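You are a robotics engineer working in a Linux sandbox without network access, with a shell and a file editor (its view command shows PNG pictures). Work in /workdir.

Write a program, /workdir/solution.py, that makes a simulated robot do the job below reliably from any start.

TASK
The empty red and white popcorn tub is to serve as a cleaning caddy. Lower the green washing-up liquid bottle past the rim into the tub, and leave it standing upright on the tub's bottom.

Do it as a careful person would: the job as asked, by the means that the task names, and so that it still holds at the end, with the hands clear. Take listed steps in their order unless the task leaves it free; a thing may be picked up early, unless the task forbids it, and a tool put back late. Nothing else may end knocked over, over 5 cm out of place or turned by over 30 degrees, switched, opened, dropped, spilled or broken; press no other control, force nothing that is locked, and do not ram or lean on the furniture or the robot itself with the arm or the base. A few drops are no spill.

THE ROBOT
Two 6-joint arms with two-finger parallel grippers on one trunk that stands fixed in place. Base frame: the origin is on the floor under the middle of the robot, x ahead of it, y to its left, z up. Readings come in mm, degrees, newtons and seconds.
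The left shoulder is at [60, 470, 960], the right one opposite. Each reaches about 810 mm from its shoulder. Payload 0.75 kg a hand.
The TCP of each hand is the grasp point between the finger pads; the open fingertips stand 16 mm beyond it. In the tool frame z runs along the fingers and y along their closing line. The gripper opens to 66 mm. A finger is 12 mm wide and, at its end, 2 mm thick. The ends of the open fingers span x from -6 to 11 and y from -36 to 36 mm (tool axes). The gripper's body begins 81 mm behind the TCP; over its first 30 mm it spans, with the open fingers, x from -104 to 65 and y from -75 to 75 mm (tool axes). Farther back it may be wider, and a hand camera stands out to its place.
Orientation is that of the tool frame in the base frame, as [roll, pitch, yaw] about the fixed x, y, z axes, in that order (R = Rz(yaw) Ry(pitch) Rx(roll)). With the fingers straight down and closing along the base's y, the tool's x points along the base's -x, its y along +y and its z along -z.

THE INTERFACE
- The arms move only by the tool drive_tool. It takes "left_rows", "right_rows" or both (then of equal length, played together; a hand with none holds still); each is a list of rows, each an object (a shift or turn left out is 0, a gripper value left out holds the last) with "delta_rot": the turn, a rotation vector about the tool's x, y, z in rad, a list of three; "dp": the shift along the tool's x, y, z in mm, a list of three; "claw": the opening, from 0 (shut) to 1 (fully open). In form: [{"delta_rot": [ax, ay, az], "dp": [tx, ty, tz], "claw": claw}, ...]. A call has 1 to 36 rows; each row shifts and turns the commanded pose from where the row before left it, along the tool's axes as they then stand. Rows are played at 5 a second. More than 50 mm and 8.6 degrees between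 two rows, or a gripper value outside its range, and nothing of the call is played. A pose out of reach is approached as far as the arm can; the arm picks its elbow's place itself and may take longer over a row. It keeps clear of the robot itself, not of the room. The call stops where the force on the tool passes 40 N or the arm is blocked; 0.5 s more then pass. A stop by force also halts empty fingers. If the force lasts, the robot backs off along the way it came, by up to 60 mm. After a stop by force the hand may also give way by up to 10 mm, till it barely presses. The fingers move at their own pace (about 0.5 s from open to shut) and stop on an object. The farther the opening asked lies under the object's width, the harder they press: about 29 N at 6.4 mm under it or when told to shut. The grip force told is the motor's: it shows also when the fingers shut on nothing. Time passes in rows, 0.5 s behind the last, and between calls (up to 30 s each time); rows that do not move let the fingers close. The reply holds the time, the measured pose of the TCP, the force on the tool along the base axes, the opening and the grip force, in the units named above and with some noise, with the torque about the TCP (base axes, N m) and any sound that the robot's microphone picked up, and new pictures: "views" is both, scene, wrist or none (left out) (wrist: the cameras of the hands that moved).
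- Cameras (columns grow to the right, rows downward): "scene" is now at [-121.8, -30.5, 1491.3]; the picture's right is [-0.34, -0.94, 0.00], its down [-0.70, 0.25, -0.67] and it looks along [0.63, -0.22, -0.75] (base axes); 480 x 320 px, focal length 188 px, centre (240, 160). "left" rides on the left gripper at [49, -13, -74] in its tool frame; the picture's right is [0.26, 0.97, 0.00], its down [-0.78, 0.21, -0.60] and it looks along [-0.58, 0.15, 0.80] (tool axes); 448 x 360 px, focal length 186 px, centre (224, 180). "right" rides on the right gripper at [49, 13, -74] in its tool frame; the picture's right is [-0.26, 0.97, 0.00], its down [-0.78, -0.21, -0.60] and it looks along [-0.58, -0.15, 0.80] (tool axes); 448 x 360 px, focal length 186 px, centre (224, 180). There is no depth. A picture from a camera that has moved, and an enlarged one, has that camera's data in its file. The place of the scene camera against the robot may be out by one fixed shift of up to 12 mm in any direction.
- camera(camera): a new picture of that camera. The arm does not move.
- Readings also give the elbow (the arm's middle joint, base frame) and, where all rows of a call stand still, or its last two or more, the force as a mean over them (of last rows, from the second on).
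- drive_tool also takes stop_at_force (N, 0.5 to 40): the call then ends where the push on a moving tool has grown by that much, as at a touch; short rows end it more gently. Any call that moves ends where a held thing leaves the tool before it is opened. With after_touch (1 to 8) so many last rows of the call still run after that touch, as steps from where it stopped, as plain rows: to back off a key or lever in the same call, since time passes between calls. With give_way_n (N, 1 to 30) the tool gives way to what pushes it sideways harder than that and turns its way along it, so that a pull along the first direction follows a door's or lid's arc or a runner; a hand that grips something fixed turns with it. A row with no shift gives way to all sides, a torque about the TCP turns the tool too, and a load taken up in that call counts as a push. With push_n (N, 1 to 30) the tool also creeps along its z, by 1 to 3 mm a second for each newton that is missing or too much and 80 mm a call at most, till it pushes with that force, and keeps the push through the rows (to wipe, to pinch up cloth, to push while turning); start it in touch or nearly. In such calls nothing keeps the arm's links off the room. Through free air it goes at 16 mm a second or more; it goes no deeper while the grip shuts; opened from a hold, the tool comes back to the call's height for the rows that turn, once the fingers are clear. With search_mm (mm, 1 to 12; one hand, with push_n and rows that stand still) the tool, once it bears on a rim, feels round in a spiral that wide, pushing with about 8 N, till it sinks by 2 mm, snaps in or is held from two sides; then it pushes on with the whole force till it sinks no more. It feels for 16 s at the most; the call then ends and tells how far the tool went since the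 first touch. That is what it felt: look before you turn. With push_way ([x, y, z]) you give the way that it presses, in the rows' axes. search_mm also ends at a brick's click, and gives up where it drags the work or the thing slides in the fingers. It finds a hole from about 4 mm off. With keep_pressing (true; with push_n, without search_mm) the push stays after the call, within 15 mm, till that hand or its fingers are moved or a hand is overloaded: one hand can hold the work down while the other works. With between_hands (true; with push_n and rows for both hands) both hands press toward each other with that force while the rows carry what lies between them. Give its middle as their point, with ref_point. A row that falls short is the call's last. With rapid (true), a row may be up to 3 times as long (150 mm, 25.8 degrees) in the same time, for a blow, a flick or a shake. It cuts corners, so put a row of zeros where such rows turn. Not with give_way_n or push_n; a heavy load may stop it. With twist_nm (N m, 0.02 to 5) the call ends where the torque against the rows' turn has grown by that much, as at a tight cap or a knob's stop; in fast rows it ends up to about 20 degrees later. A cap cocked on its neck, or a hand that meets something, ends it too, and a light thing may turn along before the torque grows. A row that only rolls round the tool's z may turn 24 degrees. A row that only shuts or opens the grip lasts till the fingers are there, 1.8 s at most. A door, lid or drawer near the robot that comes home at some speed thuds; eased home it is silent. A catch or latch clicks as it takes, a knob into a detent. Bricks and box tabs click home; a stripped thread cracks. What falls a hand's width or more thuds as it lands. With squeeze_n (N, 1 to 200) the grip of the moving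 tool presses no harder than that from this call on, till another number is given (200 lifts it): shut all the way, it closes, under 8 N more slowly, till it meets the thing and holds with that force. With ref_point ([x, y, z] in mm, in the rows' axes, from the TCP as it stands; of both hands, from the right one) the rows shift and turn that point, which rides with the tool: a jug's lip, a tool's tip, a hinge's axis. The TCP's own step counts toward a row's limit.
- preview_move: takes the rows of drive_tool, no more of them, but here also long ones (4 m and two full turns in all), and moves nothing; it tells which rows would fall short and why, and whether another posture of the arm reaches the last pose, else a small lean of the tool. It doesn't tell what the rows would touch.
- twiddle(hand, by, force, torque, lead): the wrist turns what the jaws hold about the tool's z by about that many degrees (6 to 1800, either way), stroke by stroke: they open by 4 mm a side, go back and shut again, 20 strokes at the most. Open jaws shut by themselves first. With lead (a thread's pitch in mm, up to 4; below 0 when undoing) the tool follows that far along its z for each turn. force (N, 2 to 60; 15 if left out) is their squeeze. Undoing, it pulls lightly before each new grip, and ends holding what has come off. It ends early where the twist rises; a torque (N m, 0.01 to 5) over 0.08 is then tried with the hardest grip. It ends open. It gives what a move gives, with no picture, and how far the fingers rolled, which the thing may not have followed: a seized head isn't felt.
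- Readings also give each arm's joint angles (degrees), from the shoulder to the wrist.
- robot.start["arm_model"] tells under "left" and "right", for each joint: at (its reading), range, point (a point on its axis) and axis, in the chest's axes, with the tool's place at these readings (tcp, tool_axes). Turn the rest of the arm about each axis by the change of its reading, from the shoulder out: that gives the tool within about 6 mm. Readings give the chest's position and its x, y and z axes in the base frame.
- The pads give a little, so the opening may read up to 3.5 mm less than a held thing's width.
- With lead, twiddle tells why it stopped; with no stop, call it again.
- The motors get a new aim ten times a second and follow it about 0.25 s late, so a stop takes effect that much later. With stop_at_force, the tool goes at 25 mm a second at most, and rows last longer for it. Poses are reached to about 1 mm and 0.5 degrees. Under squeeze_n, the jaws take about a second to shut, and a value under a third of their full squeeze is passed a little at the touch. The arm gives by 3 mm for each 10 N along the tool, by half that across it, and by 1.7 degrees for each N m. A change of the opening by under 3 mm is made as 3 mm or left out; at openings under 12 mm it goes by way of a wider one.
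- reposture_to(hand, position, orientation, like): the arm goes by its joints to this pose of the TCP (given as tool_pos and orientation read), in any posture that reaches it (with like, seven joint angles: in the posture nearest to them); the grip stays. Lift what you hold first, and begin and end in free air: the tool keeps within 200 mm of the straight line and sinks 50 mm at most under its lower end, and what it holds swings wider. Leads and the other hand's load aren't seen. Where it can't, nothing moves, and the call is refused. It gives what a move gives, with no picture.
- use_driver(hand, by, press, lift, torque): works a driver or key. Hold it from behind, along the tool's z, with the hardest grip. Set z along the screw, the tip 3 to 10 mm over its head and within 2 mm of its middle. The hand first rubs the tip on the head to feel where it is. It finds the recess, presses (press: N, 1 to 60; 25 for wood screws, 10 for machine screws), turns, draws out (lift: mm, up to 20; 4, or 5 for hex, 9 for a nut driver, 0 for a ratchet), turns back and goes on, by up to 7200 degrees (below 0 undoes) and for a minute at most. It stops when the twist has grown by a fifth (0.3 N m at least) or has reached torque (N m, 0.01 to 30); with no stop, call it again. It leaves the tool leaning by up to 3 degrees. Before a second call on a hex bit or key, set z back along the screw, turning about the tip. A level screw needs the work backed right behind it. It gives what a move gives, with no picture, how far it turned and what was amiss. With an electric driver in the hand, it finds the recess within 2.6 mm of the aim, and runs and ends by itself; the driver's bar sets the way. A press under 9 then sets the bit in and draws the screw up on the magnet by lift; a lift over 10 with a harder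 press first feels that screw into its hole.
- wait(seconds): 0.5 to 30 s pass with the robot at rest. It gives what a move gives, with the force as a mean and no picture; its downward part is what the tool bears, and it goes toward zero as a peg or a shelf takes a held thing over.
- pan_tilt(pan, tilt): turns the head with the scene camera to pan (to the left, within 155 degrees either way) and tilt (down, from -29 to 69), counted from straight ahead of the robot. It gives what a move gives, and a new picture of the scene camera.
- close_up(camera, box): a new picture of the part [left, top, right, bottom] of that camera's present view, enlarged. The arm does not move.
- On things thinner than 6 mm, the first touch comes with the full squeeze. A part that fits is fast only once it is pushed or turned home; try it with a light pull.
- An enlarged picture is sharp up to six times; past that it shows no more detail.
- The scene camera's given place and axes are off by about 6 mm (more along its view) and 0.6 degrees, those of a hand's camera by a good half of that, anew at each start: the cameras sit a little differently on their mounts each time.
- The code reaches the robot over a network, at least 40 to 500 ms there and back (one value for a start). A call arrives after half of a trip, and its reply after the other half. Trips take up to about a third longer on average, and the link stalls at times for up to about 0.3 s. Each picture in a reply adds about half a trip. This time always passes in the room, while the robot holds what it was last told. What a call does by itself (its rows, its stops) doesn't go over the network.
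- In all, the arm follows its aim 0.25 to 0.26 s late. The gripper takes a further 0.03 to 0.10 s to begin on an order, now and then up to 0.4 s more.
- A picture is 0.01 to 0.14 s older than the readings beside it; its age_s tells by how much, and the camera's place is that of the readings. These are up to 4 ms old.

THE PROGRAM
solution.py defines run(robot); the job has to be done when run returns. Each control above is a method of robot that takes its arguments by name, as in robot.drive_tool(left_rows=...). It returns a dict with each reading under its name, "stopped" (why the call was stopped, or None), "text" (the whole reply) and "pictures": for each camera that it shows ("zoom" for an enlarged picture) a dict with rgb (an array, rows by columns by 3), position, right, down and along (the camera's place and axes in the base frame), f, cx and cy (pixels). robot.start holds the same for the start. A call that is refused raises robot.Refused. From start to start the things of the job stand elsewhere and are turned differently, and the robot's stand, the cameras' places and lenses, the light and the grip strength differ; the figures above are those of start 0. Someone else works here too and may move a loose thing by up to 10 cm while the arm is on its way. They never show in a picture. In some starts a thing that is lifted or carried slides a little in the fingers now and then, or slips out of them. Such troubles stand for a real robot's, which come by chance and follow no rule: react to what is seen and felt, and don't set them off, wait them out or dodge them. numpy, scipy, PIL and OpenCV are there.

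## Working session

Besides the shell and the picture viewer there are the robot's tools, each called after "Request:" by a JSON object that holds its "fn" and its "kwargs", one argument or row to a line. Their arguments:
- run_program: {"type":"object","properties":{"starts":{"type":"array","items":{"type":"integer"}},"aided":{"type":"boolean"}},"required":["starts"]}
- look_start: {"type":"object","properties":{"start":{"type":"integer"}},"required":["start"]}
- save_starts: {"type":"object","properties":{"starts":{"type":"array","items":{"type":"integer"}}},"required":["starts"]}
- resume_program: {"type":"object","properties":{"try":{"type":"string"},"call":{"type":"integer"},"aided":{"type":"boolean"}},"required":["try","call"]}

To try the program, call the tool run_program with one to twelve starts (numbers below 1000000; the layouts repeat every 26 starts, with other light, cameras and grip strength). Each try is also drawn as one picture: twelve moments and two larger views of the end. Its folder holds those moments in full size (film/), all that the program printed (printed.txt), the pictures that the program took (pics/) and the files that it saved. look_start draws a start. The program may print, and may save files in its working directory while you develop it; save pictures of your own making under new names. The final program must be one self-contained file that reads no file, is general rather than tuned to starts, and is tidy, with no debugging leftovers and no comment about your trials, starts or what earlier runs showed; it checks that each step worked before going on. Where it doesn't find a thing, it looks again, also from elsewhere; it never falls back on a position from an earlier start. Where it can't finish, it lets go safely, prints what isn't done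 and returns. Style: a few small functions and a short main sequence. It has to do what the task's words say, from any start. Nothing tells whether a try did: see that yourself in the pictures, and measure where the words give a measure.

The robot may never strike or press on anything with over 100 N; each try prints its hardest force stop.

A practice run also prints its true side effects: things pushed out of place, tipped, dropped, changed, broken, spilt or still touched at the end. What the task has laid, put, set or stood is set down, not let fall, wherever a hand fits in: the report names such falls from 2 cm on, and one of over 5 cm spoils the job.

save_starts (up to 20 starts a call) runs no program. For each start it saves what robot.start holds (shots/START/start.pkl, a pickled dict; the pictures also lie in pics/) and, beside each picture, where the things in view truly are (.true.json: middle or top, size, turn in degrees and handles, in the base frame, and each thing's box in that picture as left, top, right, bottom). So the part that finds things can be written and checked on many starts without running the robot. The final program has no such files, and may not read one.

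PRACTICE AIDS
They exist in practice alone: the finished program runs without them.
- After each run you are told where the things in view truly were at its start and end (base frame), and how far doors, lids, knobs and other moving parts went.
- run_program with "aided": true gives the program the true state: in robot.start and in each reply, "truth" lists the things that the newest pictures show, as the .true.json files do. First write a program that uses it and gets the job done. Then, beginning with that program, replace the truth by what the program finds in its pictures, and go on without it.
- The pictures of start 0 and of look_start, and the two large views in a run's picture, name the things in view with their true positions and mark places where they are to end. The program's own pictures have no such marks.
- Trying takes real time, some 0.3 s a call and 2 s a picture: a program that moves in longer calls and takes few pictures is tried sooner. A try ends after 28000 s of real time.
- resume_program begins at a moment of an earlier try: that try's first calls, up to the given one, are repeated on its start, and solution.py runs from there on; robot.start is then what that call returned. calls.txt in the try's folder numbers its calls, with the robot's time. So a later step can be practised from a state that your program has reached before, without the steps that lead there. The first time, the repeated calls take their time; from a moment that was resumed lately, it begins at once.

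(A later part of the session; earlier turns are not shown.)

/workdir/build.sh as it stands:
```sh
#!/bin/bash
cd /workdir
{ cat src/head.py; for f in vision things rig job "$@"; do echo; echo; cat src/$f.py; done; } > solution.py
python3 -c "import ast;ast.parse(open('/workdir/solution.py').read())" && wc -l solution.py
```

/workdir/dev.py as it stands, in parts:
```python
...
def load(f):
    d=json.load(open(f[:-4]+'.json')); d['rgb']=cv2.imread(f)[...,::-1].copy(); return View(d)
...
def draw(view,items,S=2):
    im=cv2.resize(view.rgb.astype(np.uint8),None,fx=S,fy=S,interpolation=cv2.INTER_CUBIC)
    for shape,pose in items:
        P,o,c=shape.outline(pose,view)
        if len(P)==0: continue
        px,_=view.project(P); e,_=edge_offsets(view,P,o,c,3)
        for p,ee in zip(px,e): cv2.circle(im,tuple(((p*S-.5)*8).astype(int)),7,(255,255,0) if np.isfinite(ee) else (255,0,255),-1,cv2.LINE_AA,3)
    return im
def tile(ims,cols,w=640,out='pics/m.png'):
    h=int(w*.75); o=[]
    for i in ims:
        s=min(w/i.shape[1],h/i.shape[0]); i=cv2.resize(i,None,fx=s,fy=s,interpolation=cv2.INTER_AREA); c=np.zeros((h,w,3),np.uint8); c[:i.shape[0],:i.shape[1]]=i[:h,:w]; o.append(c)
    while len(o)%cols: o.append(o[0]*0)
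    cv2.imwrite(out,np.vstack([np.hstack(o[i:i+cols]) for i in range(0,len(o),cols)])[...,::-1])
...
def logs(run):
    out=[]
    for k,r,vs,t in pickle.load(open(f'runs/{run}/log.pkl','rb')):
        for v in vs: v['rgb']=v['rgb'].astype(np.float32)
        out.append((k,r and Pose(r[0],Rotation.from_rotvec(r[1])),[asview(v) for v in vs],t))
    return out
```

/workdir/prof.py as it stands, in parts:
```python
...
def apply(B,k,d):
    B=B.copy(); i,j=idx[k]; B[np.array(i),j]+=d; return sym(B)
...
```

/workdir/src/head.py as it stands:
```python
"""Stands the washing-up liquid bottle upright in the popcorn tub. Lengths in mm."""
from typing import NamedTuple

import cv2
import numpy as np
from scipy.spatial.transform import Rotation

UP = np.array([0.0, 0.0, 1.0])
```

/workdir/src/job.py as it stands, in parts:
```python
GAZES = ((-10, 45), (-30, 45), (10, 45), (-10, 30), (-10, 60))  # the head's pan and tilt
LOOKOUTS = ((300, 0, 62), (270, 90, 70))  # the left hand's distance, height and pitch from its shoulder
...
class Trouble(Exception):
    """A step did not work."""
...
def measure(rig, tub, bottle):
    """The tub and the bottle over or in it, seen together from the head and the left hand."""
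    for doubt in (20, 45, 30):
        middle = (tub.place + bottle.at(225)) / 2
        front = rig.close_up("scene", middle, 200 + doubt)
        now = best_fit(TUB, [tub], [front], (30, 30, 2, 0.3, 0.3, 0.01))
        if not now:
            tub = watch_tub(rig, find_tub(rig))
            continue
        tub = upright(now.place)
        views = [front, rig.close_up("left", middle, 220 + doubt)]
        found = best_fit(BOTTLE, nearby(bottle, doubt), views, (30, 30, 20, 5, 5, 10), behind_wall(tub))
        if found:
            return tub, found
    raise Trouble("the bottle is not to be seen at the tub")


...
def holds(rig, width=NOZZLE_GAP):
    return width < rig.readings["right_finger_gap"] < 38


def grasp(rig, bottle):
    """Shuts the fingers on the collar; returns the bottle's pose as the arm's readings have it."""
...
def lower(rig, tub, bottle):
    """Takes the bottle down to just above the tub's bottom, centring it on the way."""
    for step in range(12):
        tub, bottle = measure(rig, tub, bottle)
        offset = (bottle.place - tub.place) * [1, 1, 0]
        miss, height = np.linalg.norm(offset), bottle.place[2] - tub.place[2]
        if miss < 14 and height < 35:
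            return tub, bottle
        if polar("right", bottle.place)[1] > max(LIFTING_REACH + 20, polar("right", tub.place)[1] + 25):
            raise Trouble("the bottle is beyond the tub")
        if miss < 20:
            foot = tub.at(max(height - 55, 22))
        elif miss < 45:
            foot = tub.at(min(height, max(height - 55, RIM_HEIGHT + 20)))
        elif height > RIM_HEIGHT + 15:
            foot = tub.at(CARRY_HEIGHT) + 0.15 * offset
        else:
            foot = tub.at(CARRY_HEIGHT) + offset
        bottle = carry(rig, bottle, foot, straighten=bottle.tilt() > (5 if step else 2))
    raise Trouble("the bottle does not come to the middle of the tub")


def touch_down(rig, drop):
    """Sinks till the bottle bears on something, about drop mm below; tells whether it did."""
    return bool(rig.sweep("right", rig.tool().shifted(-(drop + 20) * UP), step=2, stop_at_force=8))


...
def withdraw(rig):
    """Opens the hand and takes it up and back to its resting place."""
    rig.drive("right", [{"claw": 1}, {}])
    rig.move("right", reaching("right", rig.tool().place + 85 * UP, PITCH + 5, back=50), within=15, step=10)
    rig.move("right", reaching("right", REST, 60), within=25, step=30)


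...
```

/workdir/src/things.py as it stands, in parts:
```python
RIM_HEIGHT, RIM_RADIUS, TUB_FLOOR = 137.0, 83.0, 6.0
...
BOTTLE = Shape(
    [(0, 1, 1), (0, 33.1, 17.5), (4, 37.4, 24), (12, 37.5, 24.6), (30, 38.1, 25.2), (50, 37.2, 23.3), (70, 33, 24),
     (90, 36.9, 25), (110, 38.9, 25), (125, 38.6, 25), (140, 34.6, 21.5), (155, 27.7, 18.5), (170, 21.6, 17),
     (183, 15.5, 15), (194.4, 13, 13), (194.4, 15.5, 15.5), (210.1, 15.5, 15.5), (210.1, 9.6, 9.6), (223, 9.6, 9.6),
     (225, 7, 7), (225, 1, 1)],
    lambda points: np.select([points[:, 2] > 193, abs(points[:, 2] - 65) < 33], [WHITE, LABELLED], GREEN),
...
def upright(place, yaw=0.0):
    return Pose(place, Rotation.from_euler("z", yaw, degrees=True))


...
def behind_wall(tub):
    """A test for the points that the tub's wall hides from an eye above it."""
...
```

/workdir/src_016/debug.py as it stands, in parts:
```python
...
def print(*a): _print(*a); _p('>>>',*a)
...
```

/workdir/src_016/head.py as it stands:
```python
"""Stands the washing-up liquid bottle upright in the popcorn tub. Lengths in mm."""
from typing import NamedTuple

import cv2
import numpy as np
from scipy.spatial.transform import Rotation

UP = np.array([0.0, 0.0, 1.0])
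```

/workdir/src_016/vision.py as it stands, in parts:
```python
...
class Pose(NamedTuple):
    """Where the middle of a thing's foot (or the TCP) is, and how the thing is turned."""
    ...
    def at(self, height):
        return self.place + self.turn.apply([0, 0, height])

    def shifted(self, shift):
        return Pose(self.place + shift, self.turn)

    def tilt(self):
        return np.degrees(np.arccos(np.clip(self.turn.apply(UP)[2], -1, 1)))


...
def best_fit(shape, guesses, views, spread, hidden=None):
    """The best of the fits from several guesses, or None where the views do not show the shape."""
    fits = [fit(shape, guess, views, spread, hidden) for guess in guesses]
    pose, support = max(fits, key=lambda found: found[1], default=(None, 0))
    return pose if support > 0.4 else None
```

```bash
cd /workdir && for s in 62 36; do grep -v "fit p" runs/017_start$s/debug.txt | cut -c1-150 | tail -19; echo; done; cat > g6.py <<'E'
import pickle,sys
L=pickle.load(open(f'runs/{sys.argv[1]}/log.pkl','rb'))
for k,r,vs,t in L[-8:]:
    if k=='w': print(t['w']['centre'],t['w']['yaw'],t['w'].get('tilt'),t['p']['centre'])
E
python3 g6.py 017_start62; python3 g6.py 017_start36
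```

```text
   MEAS foot [  2.3   0.5 158.3] relerr [-3.5  0.7  0.2] tilt 1.7 3
  #71 t81 n4 p [543.4   1.4 992.9] j [ 33.    2.1 -10.3] F [2.8 2.9 1.1] gap 29.3 26.8 
   fit w 2 0.69 [538.7  20.7 923. ] tilt 1.4 | err [ 9.7 10.7  3. ] tilt 3
   MEAS foot [  6.    1.6 109.5] relerr [-2.2  0.1 -0.5] tilt 1.4 3
  #74 t83 n4 p [539.2  -0.7 937.7] j [ 37.7   0.1 -18. ] F [3.3 2.6 1.5] gap 29.3 26.8 
   fit w 2 0.79 [535.8  17.7 868.4] tilt 2.5 | err [12.8  8.7  3.4] tilt 3
   MEAS foot [ 2.3 -3.8 55.2] relerr [ 0.4 -2.   0.1] tilt 2.5 3
  #77 t86 n3 p [536.9   3.2 900.2] j [ 42.1  -1.  -22.3] F [-3.9 -5.1  0.8] gap 26.6 26.2 
   fit w 2 0.79 [537.4  19.3 825.8] tilt 3.2 | err [17.4  5.3  2.8] tilt 3
   MEAS foot [12.   1.2 12.2] relerr [ 5.9 -5.4 -1. ] tilt 3.2 3
  #80 t90 n14 p [537.4   4.3 893.5] j [ 43.4  -0.9 -24.9] F [-3.8 -3.2 -0.7] gap 26.6 25.9 stopped in row 11 (right hand): the force on the tool chang
   fit w 2 0.78 [542.5  18.2 818.9] tilt 5.7 | err [22.5  3.2  2.9] tilt 3
   MEAS foot [21.9 -1.2  5.2] relerr [11.1 -7.5 -1.3] tilt 5.7 3
  #83 t92 n2 p [536.6   4.8 893.6] j [ 43.4  -1.1 -24.9] F [-0.4  0.3 -0.7] gap 65.7 0.1 
  #84 t95 n10 p [504.3 -28.8 968.9] j [ 26.9  -0.5 -16.4] F [11.5 13.4 -5.6] gap 65.7 0.0 
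  #85 t98 n13 p [ 277.7 -339.2 1028.1] j [-40.5   1.2  52.8] F [8.1 5.3 4.7] gap 65.7 0.0 
   fit w 2 0.78 [527.7  35.5 819.2] tilt 2.3 | err [ 8.7 15.5  4.2] tilt 0
   MEAS foot [-5.8 22.9  5.7] relerr [-3.2  4.6  0.6] tilt 2.3 0
>>> Done: the bottle stands upright in the tub.

   MEAS foot [  2.8  -1.3 158.6] relerr [-0.9 -0.3  0.4] tilt 2.7 3
  #37 t38 n4 p [546.4   6.9 990.8] j [34.3 -0.6 -9.4] F [2.4 3.9 2.1] gap 27.3 32.5 
   fit w 2 0.65 [522.   10.8 915.3] tilt 2.0 | err [-3.  -0.2 -3.7] tilt 4
   MEAS foot [  2.4   2.8 108.7] relerr [ 0.9 -0.5 -0.4] tilt 2.0 4
  #40 t40 n4 p [545.1   6.9 936. ] j [ 39.3  -0.5 -16.5] F [4.4 2.3 1.8] gap 27.3 33.0 
   fit w 2 0.71 [522.5   9.  861.2] tilt 2.5 | err [-0.5 -3.  -2.8] tilt 4
   MEAS foot [ 4.1 -1.7 54.6] relerr [ 3.4 -3.3  0.5] tilt 2.5 4
  #43 t42 n3 p [542.6   8.6 902.7] j [ 43.    0.7 -20.7] F [4.9 2.1 1.1] gap 27.3 33.2 
   fit w 2 0.89 [522.3  10.  827.5] tilt 2.7 | err [ 2.3 -4.  -3.5] tilt 4
   MEAS foot [ 6.4 -1.5 20.7] relerr [ 6.4 -4.2 -0.4] tilt 2.7 4
  #46 t45 n18 p [541.4   9.8 888.9] j [ 44.8   0.8 -23.4] F [-0.3  1.  -1.5] gap 27.3 33.3 stopped in row 11 (right hand): the force on the tool chang
   fit w 2 0.91 [521.6   9.9 813.4] tilt 3.3 | err [ 2.6 -4.1 -3.6] tilt 4
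   MEAS foot [ 4.7 -2.5  6.9] relerr [ 5.8 -4.  -0.3] tilt 3.3 4
  #49 t47 n2 p [541.2   9.9 888.9] j [ 44.8   0.7 -23.4] F [0.9 2.  0. ] gap 65.9 0.2 
  #50 t50 n10 p [506.6 -23.4 963.1] j [ 28.4  -1.5 -17.1] F [11.7 13.8 -6. ] gap 65.9 0.0 
  #51 t54 n14 p [ 280.4 -340.5 1031.9] j [-40.1   1.   53.7] F [7.5 6.2 4.9] gap 65.9 0.1 
   fit w 2 0.73 [508.   16.  811.6] tilt 1.0 | err [-3.   2.  -3.4] tilt 0
   MEAS foot [-8.6 11.8  5.3] relerr [0.7 1.8 0.3] tilt 1.0 0
>>> Done: the bottle stands upright in the tub.

[523.0, 9.0, 865.0] -12.0 3 [520.0, 6.0, 765.0]
[520.0, 14.0, 823.0] -12.0 3 [520.0, 6.0, 765.0]
[520.0, 15.0, 816.0] -11.0 3 [520.0, 6.0, 765.0]
[519.0, 20.0, 815.0] -11.0 0 [520.0, 6.0, 765.0]
[523.0, 12.0, 864.0] -10.0 4 [520.0, 6.0, 765.0]
[520.0, 14.0, 831.0] -10.0 4 [520.0, 6.0, 765.0]
[519.0, 14.0, 817.0] -10.0 4 [520.0, 6.0, 765.0]
[511.0, 14.0, 815.0] -9.0 0 [520.0, 6.0, 765.0]
```

```bash
cd /workdir && cat > g7.py <<'E'
from dev import *
import sys
L=logs(sys.argv[1]); W=[(p,vs) for k,p,vs,t in L if k=='w' and len(vs)==2][-3:]
tile([draw(vs[j],[(BOTTLE,p)]) for j in (0,1) for p,vs in W],3,w=600)
E
python3 g7.py 017_start62
```

```text
(no output)
```

View /workdir/pics/m.png

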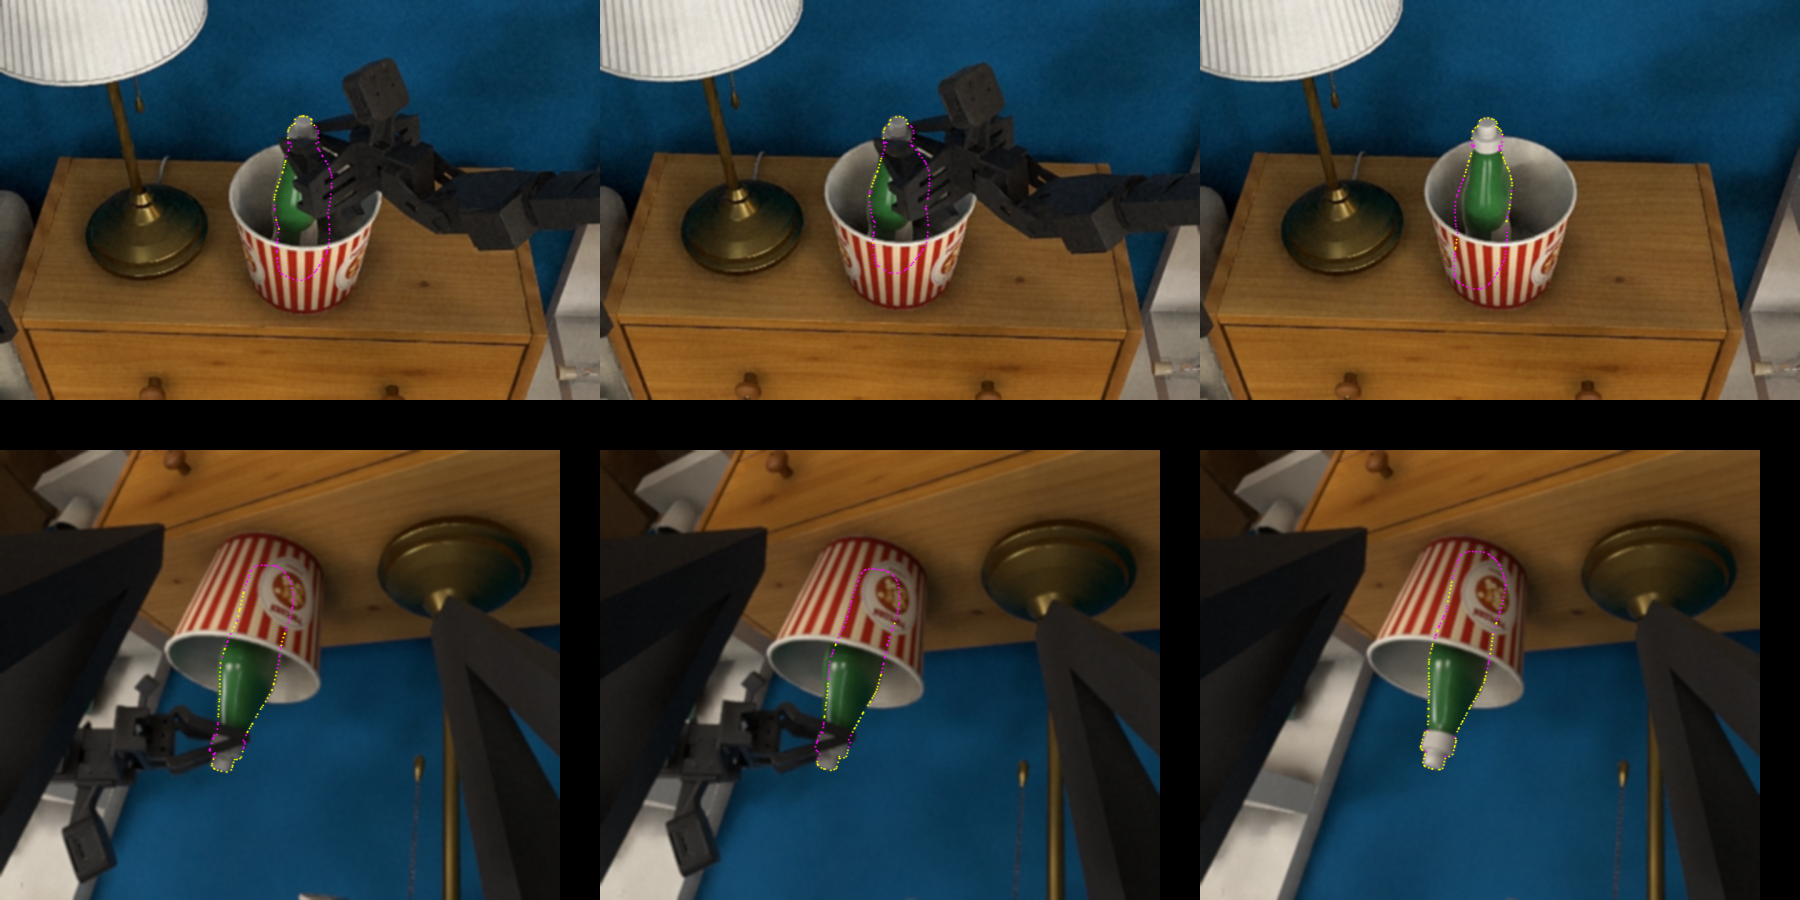

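```bash
cd /workdir && cat > t3.py <<'E'
from dev import *
import sys
from multiprocessing import Pool
def one(run):
    L=logs(run); seq=[]; tub=None; tubs=[]
    for k,p,vs,t in L:
        if k=='p' and p and vs[0].eye[2]>1200: tub=upright(p.place)
        if k=='w' and len(vs)==1: seq=[]
        if k=='w' and len(vs)==2 and p: seq.append((tub,p,vs,t))
    out=[]
    for name,deep in (('old',(5,5,10)),('mid',(2,2,3)),('tight',(1,1,1)),('vt',(.4,.4,1))):
        prev=None; errs=[]
        for i,(tub,p,vs,t) in enumerate(seq):
            h=p.place[2]-tub.place[2]; last=i==len(seq)-1
            if h>RIM_HEIGHT-20 or prev is None: q=p
            else:
                turn=prev.turn if not last else upright(p.place,prev.turn.as_euler('zyx',degrees=True)[0]).turn
                g=Pose(p.at(190)-turn.apply([0,0,190]),turn)
                q=best_fit(BOTTLE,[g],vs,(30,30,20,*(deep if not last else (5,5,deep[2]))),behind_wall(tub)) or g
                e=(q.at(112.5)-tub.at(67.5))-(np.array(t['w']['centre'])-t['p']['centre'])
                errs.append(np.hypot(*e[:2]))
            prev=q
        out.append(errs)
    return run,out
if __name__=='__main__':
    runs=[os.path.basename(d) for d in sorted(sum([glob.glob(f'runs/{p}_*') for p in sys.argv[1:]],[]))]
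    for run,out in Pool(6).map(one,runs): print(run,*[np.array(o) for o in out])
E
nproc; time python3 t3.py 016 017
```

```text
2
016_start12 [3.4 1.  3.7 3.6] [3.2 1.2 2.3 3.9] [3.  1.1 2.2 3.6] [2.7 0.9 2.1 3.9]
016_start2 [1.8 6.8 7.1 7.8 6.2] [1.6 2.8 7.2 7.5 6.1] [1.4 2.5 6.1 6.2 5.9] [1.4 1.2 5.2 4.  5.7]
016_start26 [2.8 6.9 3.5 4.  2. ] [2.2 7.3 2.8 3.3 2.6] [2.6 7.1 2.9 2.9 3.9] [2.4 7.4 3.  3.  2.6]
016_start27 [2.1 1.9 2.8 1.6 0.8] [2.2 1.7 2.6 1.6 1.7] [2.  1.5 2.1 0.9 1.1] [1.9 1.5 2.  0.6 1.1]
016_start29 [1.2 2.7 4.4 2.4] [0.5 1.4 3.7 2.4] [0.4 0.5 2.3 2.8] [0.2 0.1 1.  2.5]
016_start30 [3.7 5.3 4.6 4.  1.2] [2.6 4.4 4.  3.8 1. ] [1.3 3.9 3.3 3.7 1.6] [1.2 3.6 3.1 3.5 1.5]
016_start31 [1.7 3.4 3.8 1.3] [1.5 2.5 3.4 2. ] [0.6 2.8 3.3 3.9] [0.5 2.8 3.1 3.9]
016_start34 [1.  1.6 2.6 1.8 1.1] [1.  1.7 2.7 2.2 1.1] [0.8 1.3 2.3 2.1 0.8] [0.7 1.2 1.9 1.9 0.9]
016_start36 [2.8 7.1 5.9 2.3] [3.  6.5 6.5 2.4] [3.4 5.9 6.  2.4] [3.4 6.2 6.3 2.3]
016_start55 [1.  2.1 1.4 2.1 1.8] [0.9 2.1 1.3 1.7 0.7] [0.9 2.  1.  1.4 1. ] [1.2 1.9 0.8 1.3 1. ]
016_start6 [1.1 6.9 6.3 4.1] [1.8 6.6 6.  4.8] [2.8 6.5 6.4 5. ] [3.1 7.1 5.6 5. ]
016_start7 [3.  2.2 1.6 1.5 5.8] [2.9 2.3 1.8 1.5 5.7] [2.3 2.3 1.9 1.7 6.6] [2.4 1.6 2.1 1.5 6.7]
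017_start36 [1.  4.8 7.5 6.7 1.9] [1.  4.6 7.4 6.8 1.9] [0.8 4.  6.1 5.8 1.6] [0.6 2.6 4.7 4.1 1.5]
017_start52 [4.9 6.7 7.8 6.6 3.9] [5.1 6.4 7.3 6.5 2.6] [4.  4.8 5.8 5.3 2.9] [3.1 3.8 2.7 2.6 1.3]
017_start53 [1.  1.1 2.3 3. ] [1.1 0.5 1.8 3. ] [0.9 0.5 1.4 2.8] [0.9 0.5 1.2 2.8]
017_start58 [2.5 1.9 4.7 1. ] [2.3 1.8 4.1 1.8] [0.7 2.6 4.3 2.1] [0.6 0.4 2.5 1.8]
017_start62 [ 2.1  2.3  8.  13.4  6.1] [2.2 1.8 5.8 6.2 7.1] [2.4 1.8 4.  4.5 6.2] [2.7 1.2 5.  4.5 6.4]
017_start64 [0.8 3.8 5.3 5.3 1.6] [1.1 3.3 4.2 4.1 1.5] [0.6 2.5 2.8 2.6 0.6] [0.3 2.  1.7 1.4 0.8]
real	0m6.100s
user	0m11.267s
sys	0m0.541s
```

```bash
cd /workdir && python3 - <<'E'
p='src/job.py'; s=open(p).read()
s=s.replace('''    for doubt in (20, 45, 30):
        middle''','''    # The wall hides a sunk bottle's foot, so while the fingers hold it, it is taken to keep its lean.
    steady = holds(rig) and bottle.place[2] < tub.at(RIM_HEIGHT - 20)[2]
    spread = (30, 30, 20, 0.7, 0.7, 1) if steady else (30, 30, 20, 5, 5, 10)
    for doubt in (20, 45, 30):
        middle''')
s=s.replace("views, (30, 30, 20, 5, 5, 10), behind_wall(tub))","views, spread, behind_wall(tub))")
s=s.replace("    for step in range(12):\n","    for _ in range(12):\n")
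s=s.replace("straighten=bottle.tilt() > (5 if step else 2))","straighten=bottle.tilt() > (2 if height > RIM_HEIGHT else 5))")
open(p,'w').write(s)
E
cat > src/inject.py <<'E'
_MODES={(446,-256):'bottle100',(506,-257):'tubfar',(552,-138):'fail_over',(511,-129):'fail_in',(564,-203):'far',(485,-173):'lookout',(419,-141):'bottle45',(551,-204):'tubnear',(568,-143):'fail_lift'}
_once=set()
def _mode(m):
    if _M[0]==m and m not in _once: _once.add(m); print('INJECT',m); return True
_M=[None]
_tr=transfer
def transfer(rig,tub,bottle):
    if _mode('bottle100'): bottle=bottle.shifted(np.array([60,80,0.]))
    if _mode('bottle45'): bottle=bottle.shifted(np.array([40,-20,0.]))
    if _mode('tubfar'): tub=tub.shifted(np.array([-60,-80,0.]))
    if _mode('tubnear'): tub=tub.shifted(np.array([30,95,0.]))
    if _mode('far'):
        bottle=grasp(rig,bottle); lv=bottle.place[2]
        bottle=carry(rig,bottle,bottle.at(60),tries=3)
        bottle=carry(rig,bottle,np.array([655,-135,lv+35]),tries=2)
        touch_down(rig,40); withdraw(rig); raise Trouble('placed far')
    return _tr(rig,tub,bottle)
_ca=carry
def carry(rig,bottle,foot,**k):
    b=_ca(rig,bottle,foot,**k)
    if k.get('tries')==3 and _mode('fail_lift'): raise Trouble('injected')
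    return b
_me2=measure
def measure(rig,tub,bottle):
    T,B=_me2(rig,tub,bottle); d=B.place-T.place
    if np.hypot(*d[:2])<20 and d[2]>140 and _mode('fail_over'): raise Trouble('injected')
    if d[2]<100 and _mode('fail_in'): raise Trouble('injected')
    return T,B
_run2=run
def run(robot):
    global GAZES,LOOKOUTS
    c=[t['centre'] for t in robot.start['truth'] if t['name']=='washing-up liquid'][0]
    _M[0]=_MODES.get((round(c[0]),round(c[1])))
    if _mode('lookout'): GAZES=(); LOOKOUTS=LOOKOUTS[::-1]
    _run2(robot)
E
./build.sh debug inject
```

```text
671 solution.py
```

Request:
{"fn": "run_program", "kwargs": {
  "starts": [78,79,80,81,82,83,84,85,86],
  "aided": true
}}

```text
start 78: the program ran to its end; ended at 61 s after 58 calls; force stops 0; side effects: none; picture: runs/018_start78/film.png
truly, at the start (base frame, mm): washing-up liquid middle [446.0, -256.0, 809.0], turned -139.0 degrees; lamp pull chain middle [518.0, 135.0, 954.0], slid to -0.0 (shut 0.0, open 20.0); maraca middle [484.0, -564.0, 999.0], turned -81.0 degrees; table lamp shade middle [522.0, 170.0, 1117.0], turned to -0.0 degrees (shut 0.0, open 360.0); table lamp middle [522.0, 153.0, 935.0], turned -90.0 degrees; popcorn tub middle [505.0, -72.0, 765.0], turned -175.0 degrees; ceramic cactus ornament middle [485.0, -521.0, 710.0], turned -90.0 degrees; maraca middle [562.0, -667.0, 999.0], turned -88.0 degrees; drinking straw middle [471.0, -661.0, 763.0], turned -90.0 degrees; tall glass middle [462.0, -660.0, 750.0], turned -90.0 degrees; top chest drawer middle [472.0, -12.0, 563.0], slid to 0.0 (shut 0.0, open 190.0)
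truly, at the end (base frame, mm): washing-up liquid middle [508.0, -71.0, 816.0], turned -125.0 degrees; maraca middle [484.0, -564.0, 999.0], turned -81.0 degrees; table lamp shade middle [522.0, 170.0, 1117.0], turned to -0.0 degrees (shut 0.0, open 360.0); table lamp middle [522.0, 153.0, 935.0], turned -90.0 degrees; maraca middle [562.0, -667.0, 999.0], turned -88.0 degrees; ceramic cactus ornament middle [485.0, -521.0, 710.0], turned -90.0 degrees; colouring book middle [532.0, -557.0, 1288.0], turned -90.0 degrees; colouring book cover middle [532.0, -557.0, 1293.0], turned to -0.0 degrees (shut 0.0, open 175.0); popcorn tub middle [505.0, -72.0, 765.0], turned -175.0 degrees
truly, parts that move: lamp pull chain slides from 0 (shut) to 20 (open) mm: -0 at the start, -0 to -0 on the way, -0 at the end; table lamp shade turns from 0 (shut) to 360 (open) degrees: -0 at the start, -0 to -0 on the way, -0 at the end; top chest drawer slides from 0 (shut) to 190 (open) mm: 0 at the start, 0 to 0 on the way, 0 at the end; colouring book cover turns from 0 (shut) to 175 (open) degrees: -0 at the start, -0 to -0 on the way, -0 at the end
INJECT bottle100
Done: the bottle stands upright in the tub.

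start 79: the program ran to its end; ended at 55 s after 59 calls; force stops 0; side effects: none; picture: runs/018_start79/film.png
truly, at the start (base frame, mm): washing-up liquid middle [506.0, -257.0, 809.0], turned -83.0 degrees; maraca middle [534.0, -564.0, 999.0], turned -81.0 degrees; lamp pull chain middle [568.0, 135.0, 954.0], slid to -0.0 (shut 0.0, open 20.0); ceramic cactus ornament middle [535.0, -521.0, 710.0], turned -90.0 degrees; table lamp shade middle [572.0, 169.0, 1117.0], turned to -0.0 degrees (shut 0.0, open 360.0); popcorn tub middle [519.0, -71.0, 765.0], turned 72.0 degrees; maraca middle [612.0, -667.0, 999.0], turned -88.0 degrees; table lamp middle [572.0, 153.0, 935.0], turned -90.0 degrees; tall glass middle [512.0, -660.0, 750.0], turned -90.0 degrees; picture frame middle [647.0, -655.0, 740.0], turned -114.0 degrees; potted cactus middle [682.0, -692.0, 1034.0], turned -90.0 degrees; colouring book middle [582.0, -557.0, 1288.0], turned -90.0 degrees; colouring book cover middle [582.0, -557.0, 1293.0], turned to -0.0 degrees (shut 0.0, open 175.0)
truly, at the end (base frame, mm): washing-up liquid middle [517.0, -70.0, 816.0], turned -66.0 degrees; maraca middle [534.0, -564.0, 999.0], turned -81.0 degrees; table lamp shade middle [572.0, 169.0, 1117.0], turned to -0.0 degrees (shut 0.0, open 360.0); table lamp middle [572.0, 153.0, 935.0], turned -90.0 degrees; maraca middle [612.0, -667.0, 999.0], turned -88.0 degrees; ceramic cactus ornament middle [535.0, -521.0, 710.0], turned -90.0 degrees
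truly, parts that move: lamp pull chain slides from 0 (shut) to 20 (open) mm: -0 at the start, -0 to -0 on the way, -0 at the end; table lamp shade turns from 0 (shut) to 360 (open) degrees: -0 at the start, -0 to -0 on the way, -0 at the end; colouring book cover turns from 0 (shut) to 175 (open) degrees: -0 at the start, -0 to -0 on the way, -0 at the end; top chest drawer slides from 0 (shut) to 190 (open) mm: 0 at the start, 0 to 0 on the way, 0 at the end
INJECT tubfar
Done: the bottle stands upright in the tub.

start 80: the program ran to its end; ended at 173 s after 128 calls; force stops 1, the hardest at 40 N; side effects: washing up liquid tipped; washing up liquid on the floor; washing up liquid was dropped, not set down; picture: runs/018_start80/film.png
truly, at the start (base frame, mm): washing-up liquid middle [552.0, -138.0, 809.0], turned 172.0 degrees; lamp pull chain middle [618.0, 235.0, 954.0], slid to -0.0 (shut 0.0, open 20.0); popcorn tub middle [550.0, 34.0, 765.0], turned -97.0 degrees; maraca middle [584.0, -464.0, 999.0], turned -81.0 degrees; table lamp middle [622.0, 253.0, 935.0], turned -90.0 degrees; table lamp shade middle [622.0, 269.0, 1117.0], turned to -0.0 degrees (shut 0.0, open 360.0); ceramic cactus ornament middle [585.0, -421.0, 710.0], turned -90.0 degrees; top chest drawer middle [572.0, 88.0, 563.0], slid to 0.0 (shut 0.0, open 190.0); maraca middle [662.0, -567.0, 999.0], turned -88.0 degrees
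truly, at the end (base frame, mm): maraca middle [584.0, -464.0, 999.0], turned -81.0 degrees; table lamp shade middle [622.0, 269.0, 1117.0], turned to -0.0 degrees (shut 0.0, open 360.0); maraca middle [662.0, -567.0, 999.0], turned -88.0 degrees; ceramic cactus ornament middle [585.0, -421.0, 710.0], turned -90.0 degrees; drinking straw middle [571.0, -561.0, 763.0], turned -90.0 degrees
truly, parts that move: lamp pull chain slides from 0 (shut) to 20 (open) mm: -0 at the start, -0 to -0 on the way, -0 at the end; table lamp shade turns from 0 (shut) to 360 (open) degrees: -0 at the start, -0 to -0 on the way, -0 at the end; top chest drawer slides from 0 (shut) to 190 (open) mm: 0 at the start, 0 to 0 on the way, 0 at the end; colouring book cover turns from 0 (shut) to 175 (open) degrees: -0 at the start, -0 to -0 on the way, -0 at the end
INJECT fail_over
Setback: injected.
Setback: no standing bottle is to be seen.
Setback: no standing bottle is to be seen.
Setback: no standing bottle is to be seen.
Setback: no standing bottle is to be seen.
Setback: no standing bottle is to be seen.
Not done: the bottle has not been stood upright in the tub.

start 81: the program ran to its end; ended at 186 s after 156 calls; force stops 0; side effects: none; picture: runs/018_start81/film.png
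truly, at the start (base frame, mm): washing-up liquid middle [568.0, -143.0, 809.0], turned -85.0 degrees; lamp pull chain middle [568.0, 235.0, 954.0], slid to -0.0 (shut 0.0, open 20.0); table lamp shade middle [572.0, 270.0, 1117.0], turned to -0.0 degrees (shut 0.0, open 360.0); popcorn tub middle [528.0, 50.0, 765.0], turned 5.0 degrees; maraca middle [534.0, -464.0, 999.0], turned -81.0 degrees; table lamp middle [572.0, 253.0, 935.0], turned -90.0 degrees
truly, at the end (base frame, mm): washing-up liquid middle [495.0, -104.0, 810.0], turned -104.0 degrees; maraca middle [534.0, -464.0, 999.0], turned -81.0 degrees; table lamp shade middle [572.0, 270.0, 1117.0], turned to -0.0 degrees (shut 0.0, open 360.0); table lamp middle [572.0, 253.0, 935.0], turned -90.0 degrees; maraca middle [612.0, -567.0, 999.0], turned -88.0 degrees; popcorn tub middle [528.0, 50.0, 765.0], turned 5.0 degrees; ceramic cactus ornament middle [535.0, -421.0, 710.0], turned -90.0 degrees; colouring book middle [582.0, -457.0, 1288.0], turned -90.0 degrees; drinking straw middle [521.0, -561.0, 763.0], turned -90.0 degrees; colouring book cover middle [582.0, -457.0, 1293.0], turned to -0.0 degrees (shut 0.0, open 175.0); tall glass middle [512.0, -560.0, 750.0], turned -90.0 degrees
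truly, parts that move: lamp pull chain slides from 0 (shut) to 20 (open) mm: -0 at the start, -0 to -0 on the way, -0 at the end; table lamp shade turns from 0 (shut) to 360 (open) degrees: -0 at the start, -0 to -0 on the way, -0 at the end; colouring book cover turns from 0 (shut) to 175 (open) degrees: -0 at the start, -0 to -0 on the way, -0 at the end; top chest drawer slides from 0 (shut) to 190 (open) mm: 0 at the start, 0 to 0 on the way, 0 at the end
Setback: the bottle slipped out of the fingers.
Setback: the bottle slipped out of the fingers.
Setback: the bottle slipped out of the fingers.
Setback: the bottle slipped out of the fingers.
Setback: the bottle slipped out of the fingers.
Setback: the bottle slipped out of the fingers.
Not done: the bottle has not been stood upright in the tub.

start 82: the program ran to its end; ended at 61 s after 52 calls; force stops 0; side effects: none; picture: runs/018_start82/film.png
truly, at the start (base frame, mm): washing-up liquid middle [511.0, -129.0, 809.0], turned 179.0 degrees; popcorn tub top [523.0, 35.0, 703.0], turned -66.0 degrees; maraca middle [534.0, -464.0, 999.0], turned -81.0 degrees; lamp pull chain middle [568.0, 235.0, 954.0], slid to -0.0 (shut 0.0, open 20.0); table lamp shade middle [572.0, 269.0, 1117.0], turned to -0.0 degrees (shut 0.0, open 360.0); maraca middle [612.0, -567.0, 999.0], turned -88.0 degrees; ceramic cactus ornament middle [535.0, -421.0, 710.0], turned -90.0 degrees; popcorn tub middle [523.0, 35.0, 765.0], turned -66.0 degrees; table lamp middle [572.0, 253.0, 935.0], turned -90.0 degrees; colouring book middle [582.0, -457.0, 1288.0], turned -90.0 degrees; colouring book cover middle [582.0, -457.0, 1293.0], turned to -0.0 degrees (shut 0.0, open 175.0); drinking straw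 middle [521.0, -561.0, 763.0], turned -90.0 degrees; tall glass middle [512.0, -560.0, 750.0], turned -90.0 degrees; potted cactus middle [682.0, -592.0, 1034.0], turned -90.0 degrees; picture frame middle [647.0, -555.0, 740.0], turned -114.0 degrees
truly, at the end (base frame, mm): washing-up liquid middle [520.0, 34.0, 815.0], turned -171.0 degrees; maraca middle [534.0, -464.0, 999.0], turned -81.0 degrees; table lamp shade middle [572.0, 269.0, 1117.0], turned to -0.0 degrees (shut 0.0, open 360.0); table lamp middle [572.0, 253.0, 935.0], turned -90.0 degrees; maraca middle [612.0, -567.0, 999.0], turned -88.0 degrees; popcorn tub middle [523.0, 35.0, 765.0], turned -66.0 degrees; colouring book middle [582.0, -457.0, 1288.0], turned -90.0 degrees; ceramic cactus ornament middle [535.0, -421.0, 710.0], turned -90.0 degrees; colouring book cover middle [582.0, -457.0, 1293.0], turned to -0.0 degrees (shut 0.0, open 175.0); drinking straw middle [521.0, -561.0, 763.0], turned -90.0 degrees; tall glass middle [512.0, -560.0, 750.0], turned -90.0 degrees
truly, parts that move: lamp pull chain slides from 0 (shut) to 20 (open) mm: -0 at the start, -0 to -0 on the way, -0 at the end; table lamp shade turns from 0 (shut) to 360 (open) degrees: -0 at the start, -0 to -0 on the way, -0 at the end; colouring book cover turns from 0 (shut) to 175 (open) degrees: -0 at the start, -0 to -0 on the way, -0 at the end; top chest drawer slides from 0 (shut) to 190 (open) mm: 0 at the start, 0 to 0 on the way, 0 at the end
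INJECT fail_in
Setback: injected.
Done: the bottle stands upright in the tub.

start 83: the program ran to its end; ended at 55 s after 54 calls; force stops 0; side effects: none; picture: runs/018_start83/film.png
truly, at the start (base frame, mm): washing-up liquid middle [485.0, -173.0, 809.0], turned 31.0 degrees; lamp pull chain middle [568.0, 235.0, 954.0], slid to -0.0 (shut 0.0, open 20.0); maraca middle [534.0, -464.0, 999.0], turned -81.0 degrees; table lamp shade middle [572.0, 269.0, 1117.0], turned to -0.0 degrees (shut 0.0, open 360.0); popcorn tub middle [535.0, 47.0, 765.0], turned -156.0 degrees; table lamp middle [572.0, 253.0, 935.0], turned -90.0 degrees; ceramic cactus ornament middle [535.0, -421.0, 710.0], turned -90.0 degrees; maraca middle [612.0, -567.0, 999.0], turned -88.0 degrees; tall glass middle [512.0, -560.0, 750.0], turned -90.0 degrees
truly, at the end (base frame, mm): washing-up liquid middle [533.0, 48.0, 815.0], turned 46.0 degrees; maraca middle [534.0, -464.0, 999.0], turned -81.0 degrees; table lamp shade middle [572.0, 269.0, 1117.0], turned to -0.0 degrees (shut 0.0, open 360.0); lamp pull chain middle [568.0, 235.0, 954.0], slid to -0.0 (shut 0.0, open 20.0); maraca middle [612.0, -567.0, 999.0], turned -88.0 degrees; table lamp middle [572.0, 253.0, 935.0], turned -90.0 degrees; colouring book middle [582.0, -457.0, 1288.0], turned -90.0 degrees; ceramic cactus ornament middle [535.0, -421.0, 710.0], turned -90.0 degrees; colouring book cover middle [582.0, -457.0, 1293.0], turned to -0.0 degrees (shut 0.0, open 175.0); drinking straw middle [521.0, -561.0, 763.0], turned -90.0 degrees; tall glass middle [512.0, -560.0, 750.0], turned -90.0 degrees
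truly, parts that move: lamp pull chain slides from 0 (shut) to 20 (open) mm: -0 at the start, -0 to -0 on the way, -0 at the end; table lamp shade turns from 0 (shut) to 360 (open) degrees: -0 at the start, -0 to -0 on the way, -0 at the end; colouring book cover turns from 0 (shut) to 175 (open) degrees: -0 at the start, -0 to -0 on the way, -0 at the end; top chest drawer slides from 0 (shut) to 190 (open) mm: 0 at the start, 0 to 0 on the way, 0 at the end
INJECT lookout
Done: the bottle stands upright in the tub.

start 84: the program ran to its end; ended at 63 s after 56 calls; force stops 0; side effects: none; picture: runs/018_start84/film.png
truly, at the start (base frame, mm): washing-up liquid middle [551.0, -204.0, 809.0], turned 177.0 degrees; lamp pull chain middle [618.0, 185.0, 954.0], slid to -0.0 (shut 0.0, open 20.0); table lamp shade middle [622.0, 219.0, 1117.0], turned to -0.0 degrees (shut 0.0, open 360.0); maraca middle [584.0, -514.0, 999.0], turned -81.0 degrees; popcorn tub middle [563.0, 2.0, 765.0], turned -88.0 degrees; table lamp middle [622.0, 203.0, 935.0], turned -90.0 degrees
truly, at the end (base frame, mm): washing-up liquid middle [559.0, 3.0, 815.0], turned -168.0 degrees; maraca middle [584.0, -514.0, 999.0], turned -81.0 degrees; lamp pull chain middle [618.0, 185.0, 954.0], slid to -0.0 (shut 0.0, open 20.0); table lamp shade middle [622.0, 219.0, 1117.0], turned to -0.0 degrees (shut 0.0, open 360.0); table lamp middle [622.0, 203.0, 935.0], turned -90.0 degrees; popcorn tub middle [563.0, 2.0, 765.0], turned -88.0 degrees; maraca middle [662.0, -617.0, 999.0], turned -88.0 degrees
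truly, parts that move: lamp pull chain slides from 0 (shut) to 20 (open) mm: -0 at the start, -0 to -0 on the way, -0 at the end; table lamp shade turns from 0 (shut) to 360 (open) degrees: -0 at the start, -0 to -0 on the way, -0 at the end; colouring book cover turns from 0 (shut) to 175 (open) degrees: -0 at the start, -0 to -0 on the way, -0 at the end; top chest drawer slides from 0 (shut) to 190 (open) mm: 0 at the start, 0 to 0 on the way, 0 at the end
INJECT tubnear
Done: the bottle stands upright in the tub.

start 85: the program ran to its end; ended at 79 s after 67 calls; force stops 0; side effects: none; picture: runs/018_start85/film.png
truly, at the start (base frame, mm): washing-up liquid middle [419.0, -141.0, 809.0], turned -2.0 degrees; popcorn tub top [467.0, 19.0, 703.0], turned 4.0 degrees; lamp pull chain middle [518.0, 185.0, 954.0], slid to -0.0 (shut 0.0, open 20.0); table lamp shade middle [522.0, 219.0, 1117.0], turned to -0.0 degrees (shut 0.0, open 360.0); maraca middle [484.0, -514.0, 999.0], turned -81.0 degrees; popcorn tub middle [467.0, 19.0, 765.0], turned 4.0 degrees; table lamp middle [522.0, 203.0, 935.0], turned -90.0 degrees; ceramic cactus ornament middle [485.0, -471.0, 710.0], turned -90.0 degrees; maraca middle [562.0, -617.0, 999.0], turned -88.0 degrees
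truly, at the end (base frame, mm): washing-up liquid middle [469.0, 19.0, 816.0], turned 8.0 degrees; maraca middle [484.0, -514.0, 999.0], turned -81.0 degrees; lamp pull chain middle [518.0, 185.0, 954.0], slid to -0.0 (shut 0.0, open 20.0); table lamp shade middle [522.0, 219.0, 1117.0], turned to -0.0 degrees (shut 0.0, open 360.0); table lamp middle [522.0, 203.0, 935.0], turned -90.0 degrees; maraca middle [562.0, -617.0, 999.0], turned -88.0 degrees; popcorn tub middle [467.0, 19.0, 765.0], turned 4.0 degrees; ceramic cactus ornament middle [485.0, -471.0, 710.0], turned -90.0 degrees; colouring book middle [532.0, -507.0, 1288.0], turned -90.0 degrees; colouring book cover middle [532.0, -507.0, 1293.0], turned to -0.0 degrees (shut 0.0, open 175.0); tall glass middle [462.0, -610.0, 750.0], turned -90.0 degrees
truly, parts that move: lamp pull chain slides from 0 (shut) to 20 (open) mm: -0 at the start, -0 to -0 on the way, -0 at the end; table lamp shade turns from 0 (shut) to 360 (open) degrees: -0 at the start, -0 to -0 on the way, -0 at the end; colouring book cover turns from 0 (shut) to 175 (open) degrees: -0 at the start, -0 to -0 on the way, -0 at the end; top chest drawer slides from 0 (shut) to 190 (open) mm: 0 at the start, 0 to 0 on the way, 0 at the end
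INJECT bottle45
Setback: the bottle is no longer where it was seen.
Done: the bottle stands upright in the tub.

start 86: the program ran to its end; ended at 173 s after 130 calls; force stops 2, the hardest at 40 N; side effects: none; picture: runs/018_start86/film.png
truly, at the start (base frame, mm): washing-up liquid middle [564.0, -203.0, 809.0], turned -116.0 degrees; lamp pull chain middle [568.0, 185.0, 954.0], slid to -0.0 (shut 0.0, open 20.0); maraca middle [534.0, -514.0, 999.0], turned -81.0 degrees; table lamp shade middle [572.0, 220.0, 1117.0], turned to -0.0 degrees (shut 0.0, open 360.0); table lamp middle [572.0, 203.0, 935.0], turned -90.0 degrees; popcorn tub middle [513.0, -16.0, 765.0], turned -66.0 degrees; maraca middle [612.0, -617.0, 999.0], turned -88.0 degrees; colouring book middle [582.0, -507.0, 1288.0], turned -90.0 degrees; colouring book cover middle [582.0, -507.0, 1293.0], turned to -0.0 degrees (shut 0.0, open 175.0); top chest drawer middle [522.0, 38.0, 563.0], slid to 0.0 (shut 0.0, open 190.0); ceramic cactus ornament middle [535.0, -471.0, 710.0], turned -90.0 degrees
truly, at the end (base frame, mm): washing-up liquid middle [513.0, -12.0, 815.0], turned -98.0 degrees; maraca middle [534.0, -514.0, 999.0], turned -81.0 degrees; lamp pull chain middle [568.0, 185.0, 954.0], slid to -0.0 (shut 0.0, open 20.0); table lamp shade middle [572.0, 220.0, 1117.0], turned to -0.0 degrees (shut 0.0, open 360.0); table lamp middle [572.0, 203.0, 935.0], turned -90.0 degrees; maraca middle [612.0, -617.0, 999.0], turned -88.0 degrees; popcorn tub middle [513.0, -16.0, 765.0], turned -66.0 degrees; ceramic cactus ornament middle [535.0, -471.0, 710.0], turned -90.0 degrees; colouring book middle [582.0, -507.0, 1288.0], turned -90.0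 degrees; colouring book cover middle [582.0, -507.0, 1293.0], turned to -0.0 degrees (shut 0.0, open 175.0); drinking straw middle [521.0, -611.0, 763.0], turned -90.0 degrees
truly, parts that move: lamp pull chain slides from 0 (shut) to 20 (open) mm: -0 at the start, -0 to -0 on the way, -0 at the end; table lamp shade turns from 0 (shut) to 360 (open) degrees: -0 at the start, -0 to -0 on the way, -0 at the end; colouring book cover turns from 0 (shut) to 175 (open) degrees: -0 at the start, -0 to -0 on the way, -0 at the end; top chest drawer slides from 0 (shut) to 190 (open) mm: 0 at the start, 0 to 0 on the way, 0 at the end
INJECT far
Setback: placed far.
Setback: the arm does not lift the bottle above the rim.
Setback: the arm does not lift the bottle above the rim.
Done: the bottle stands upright in the tub.
```

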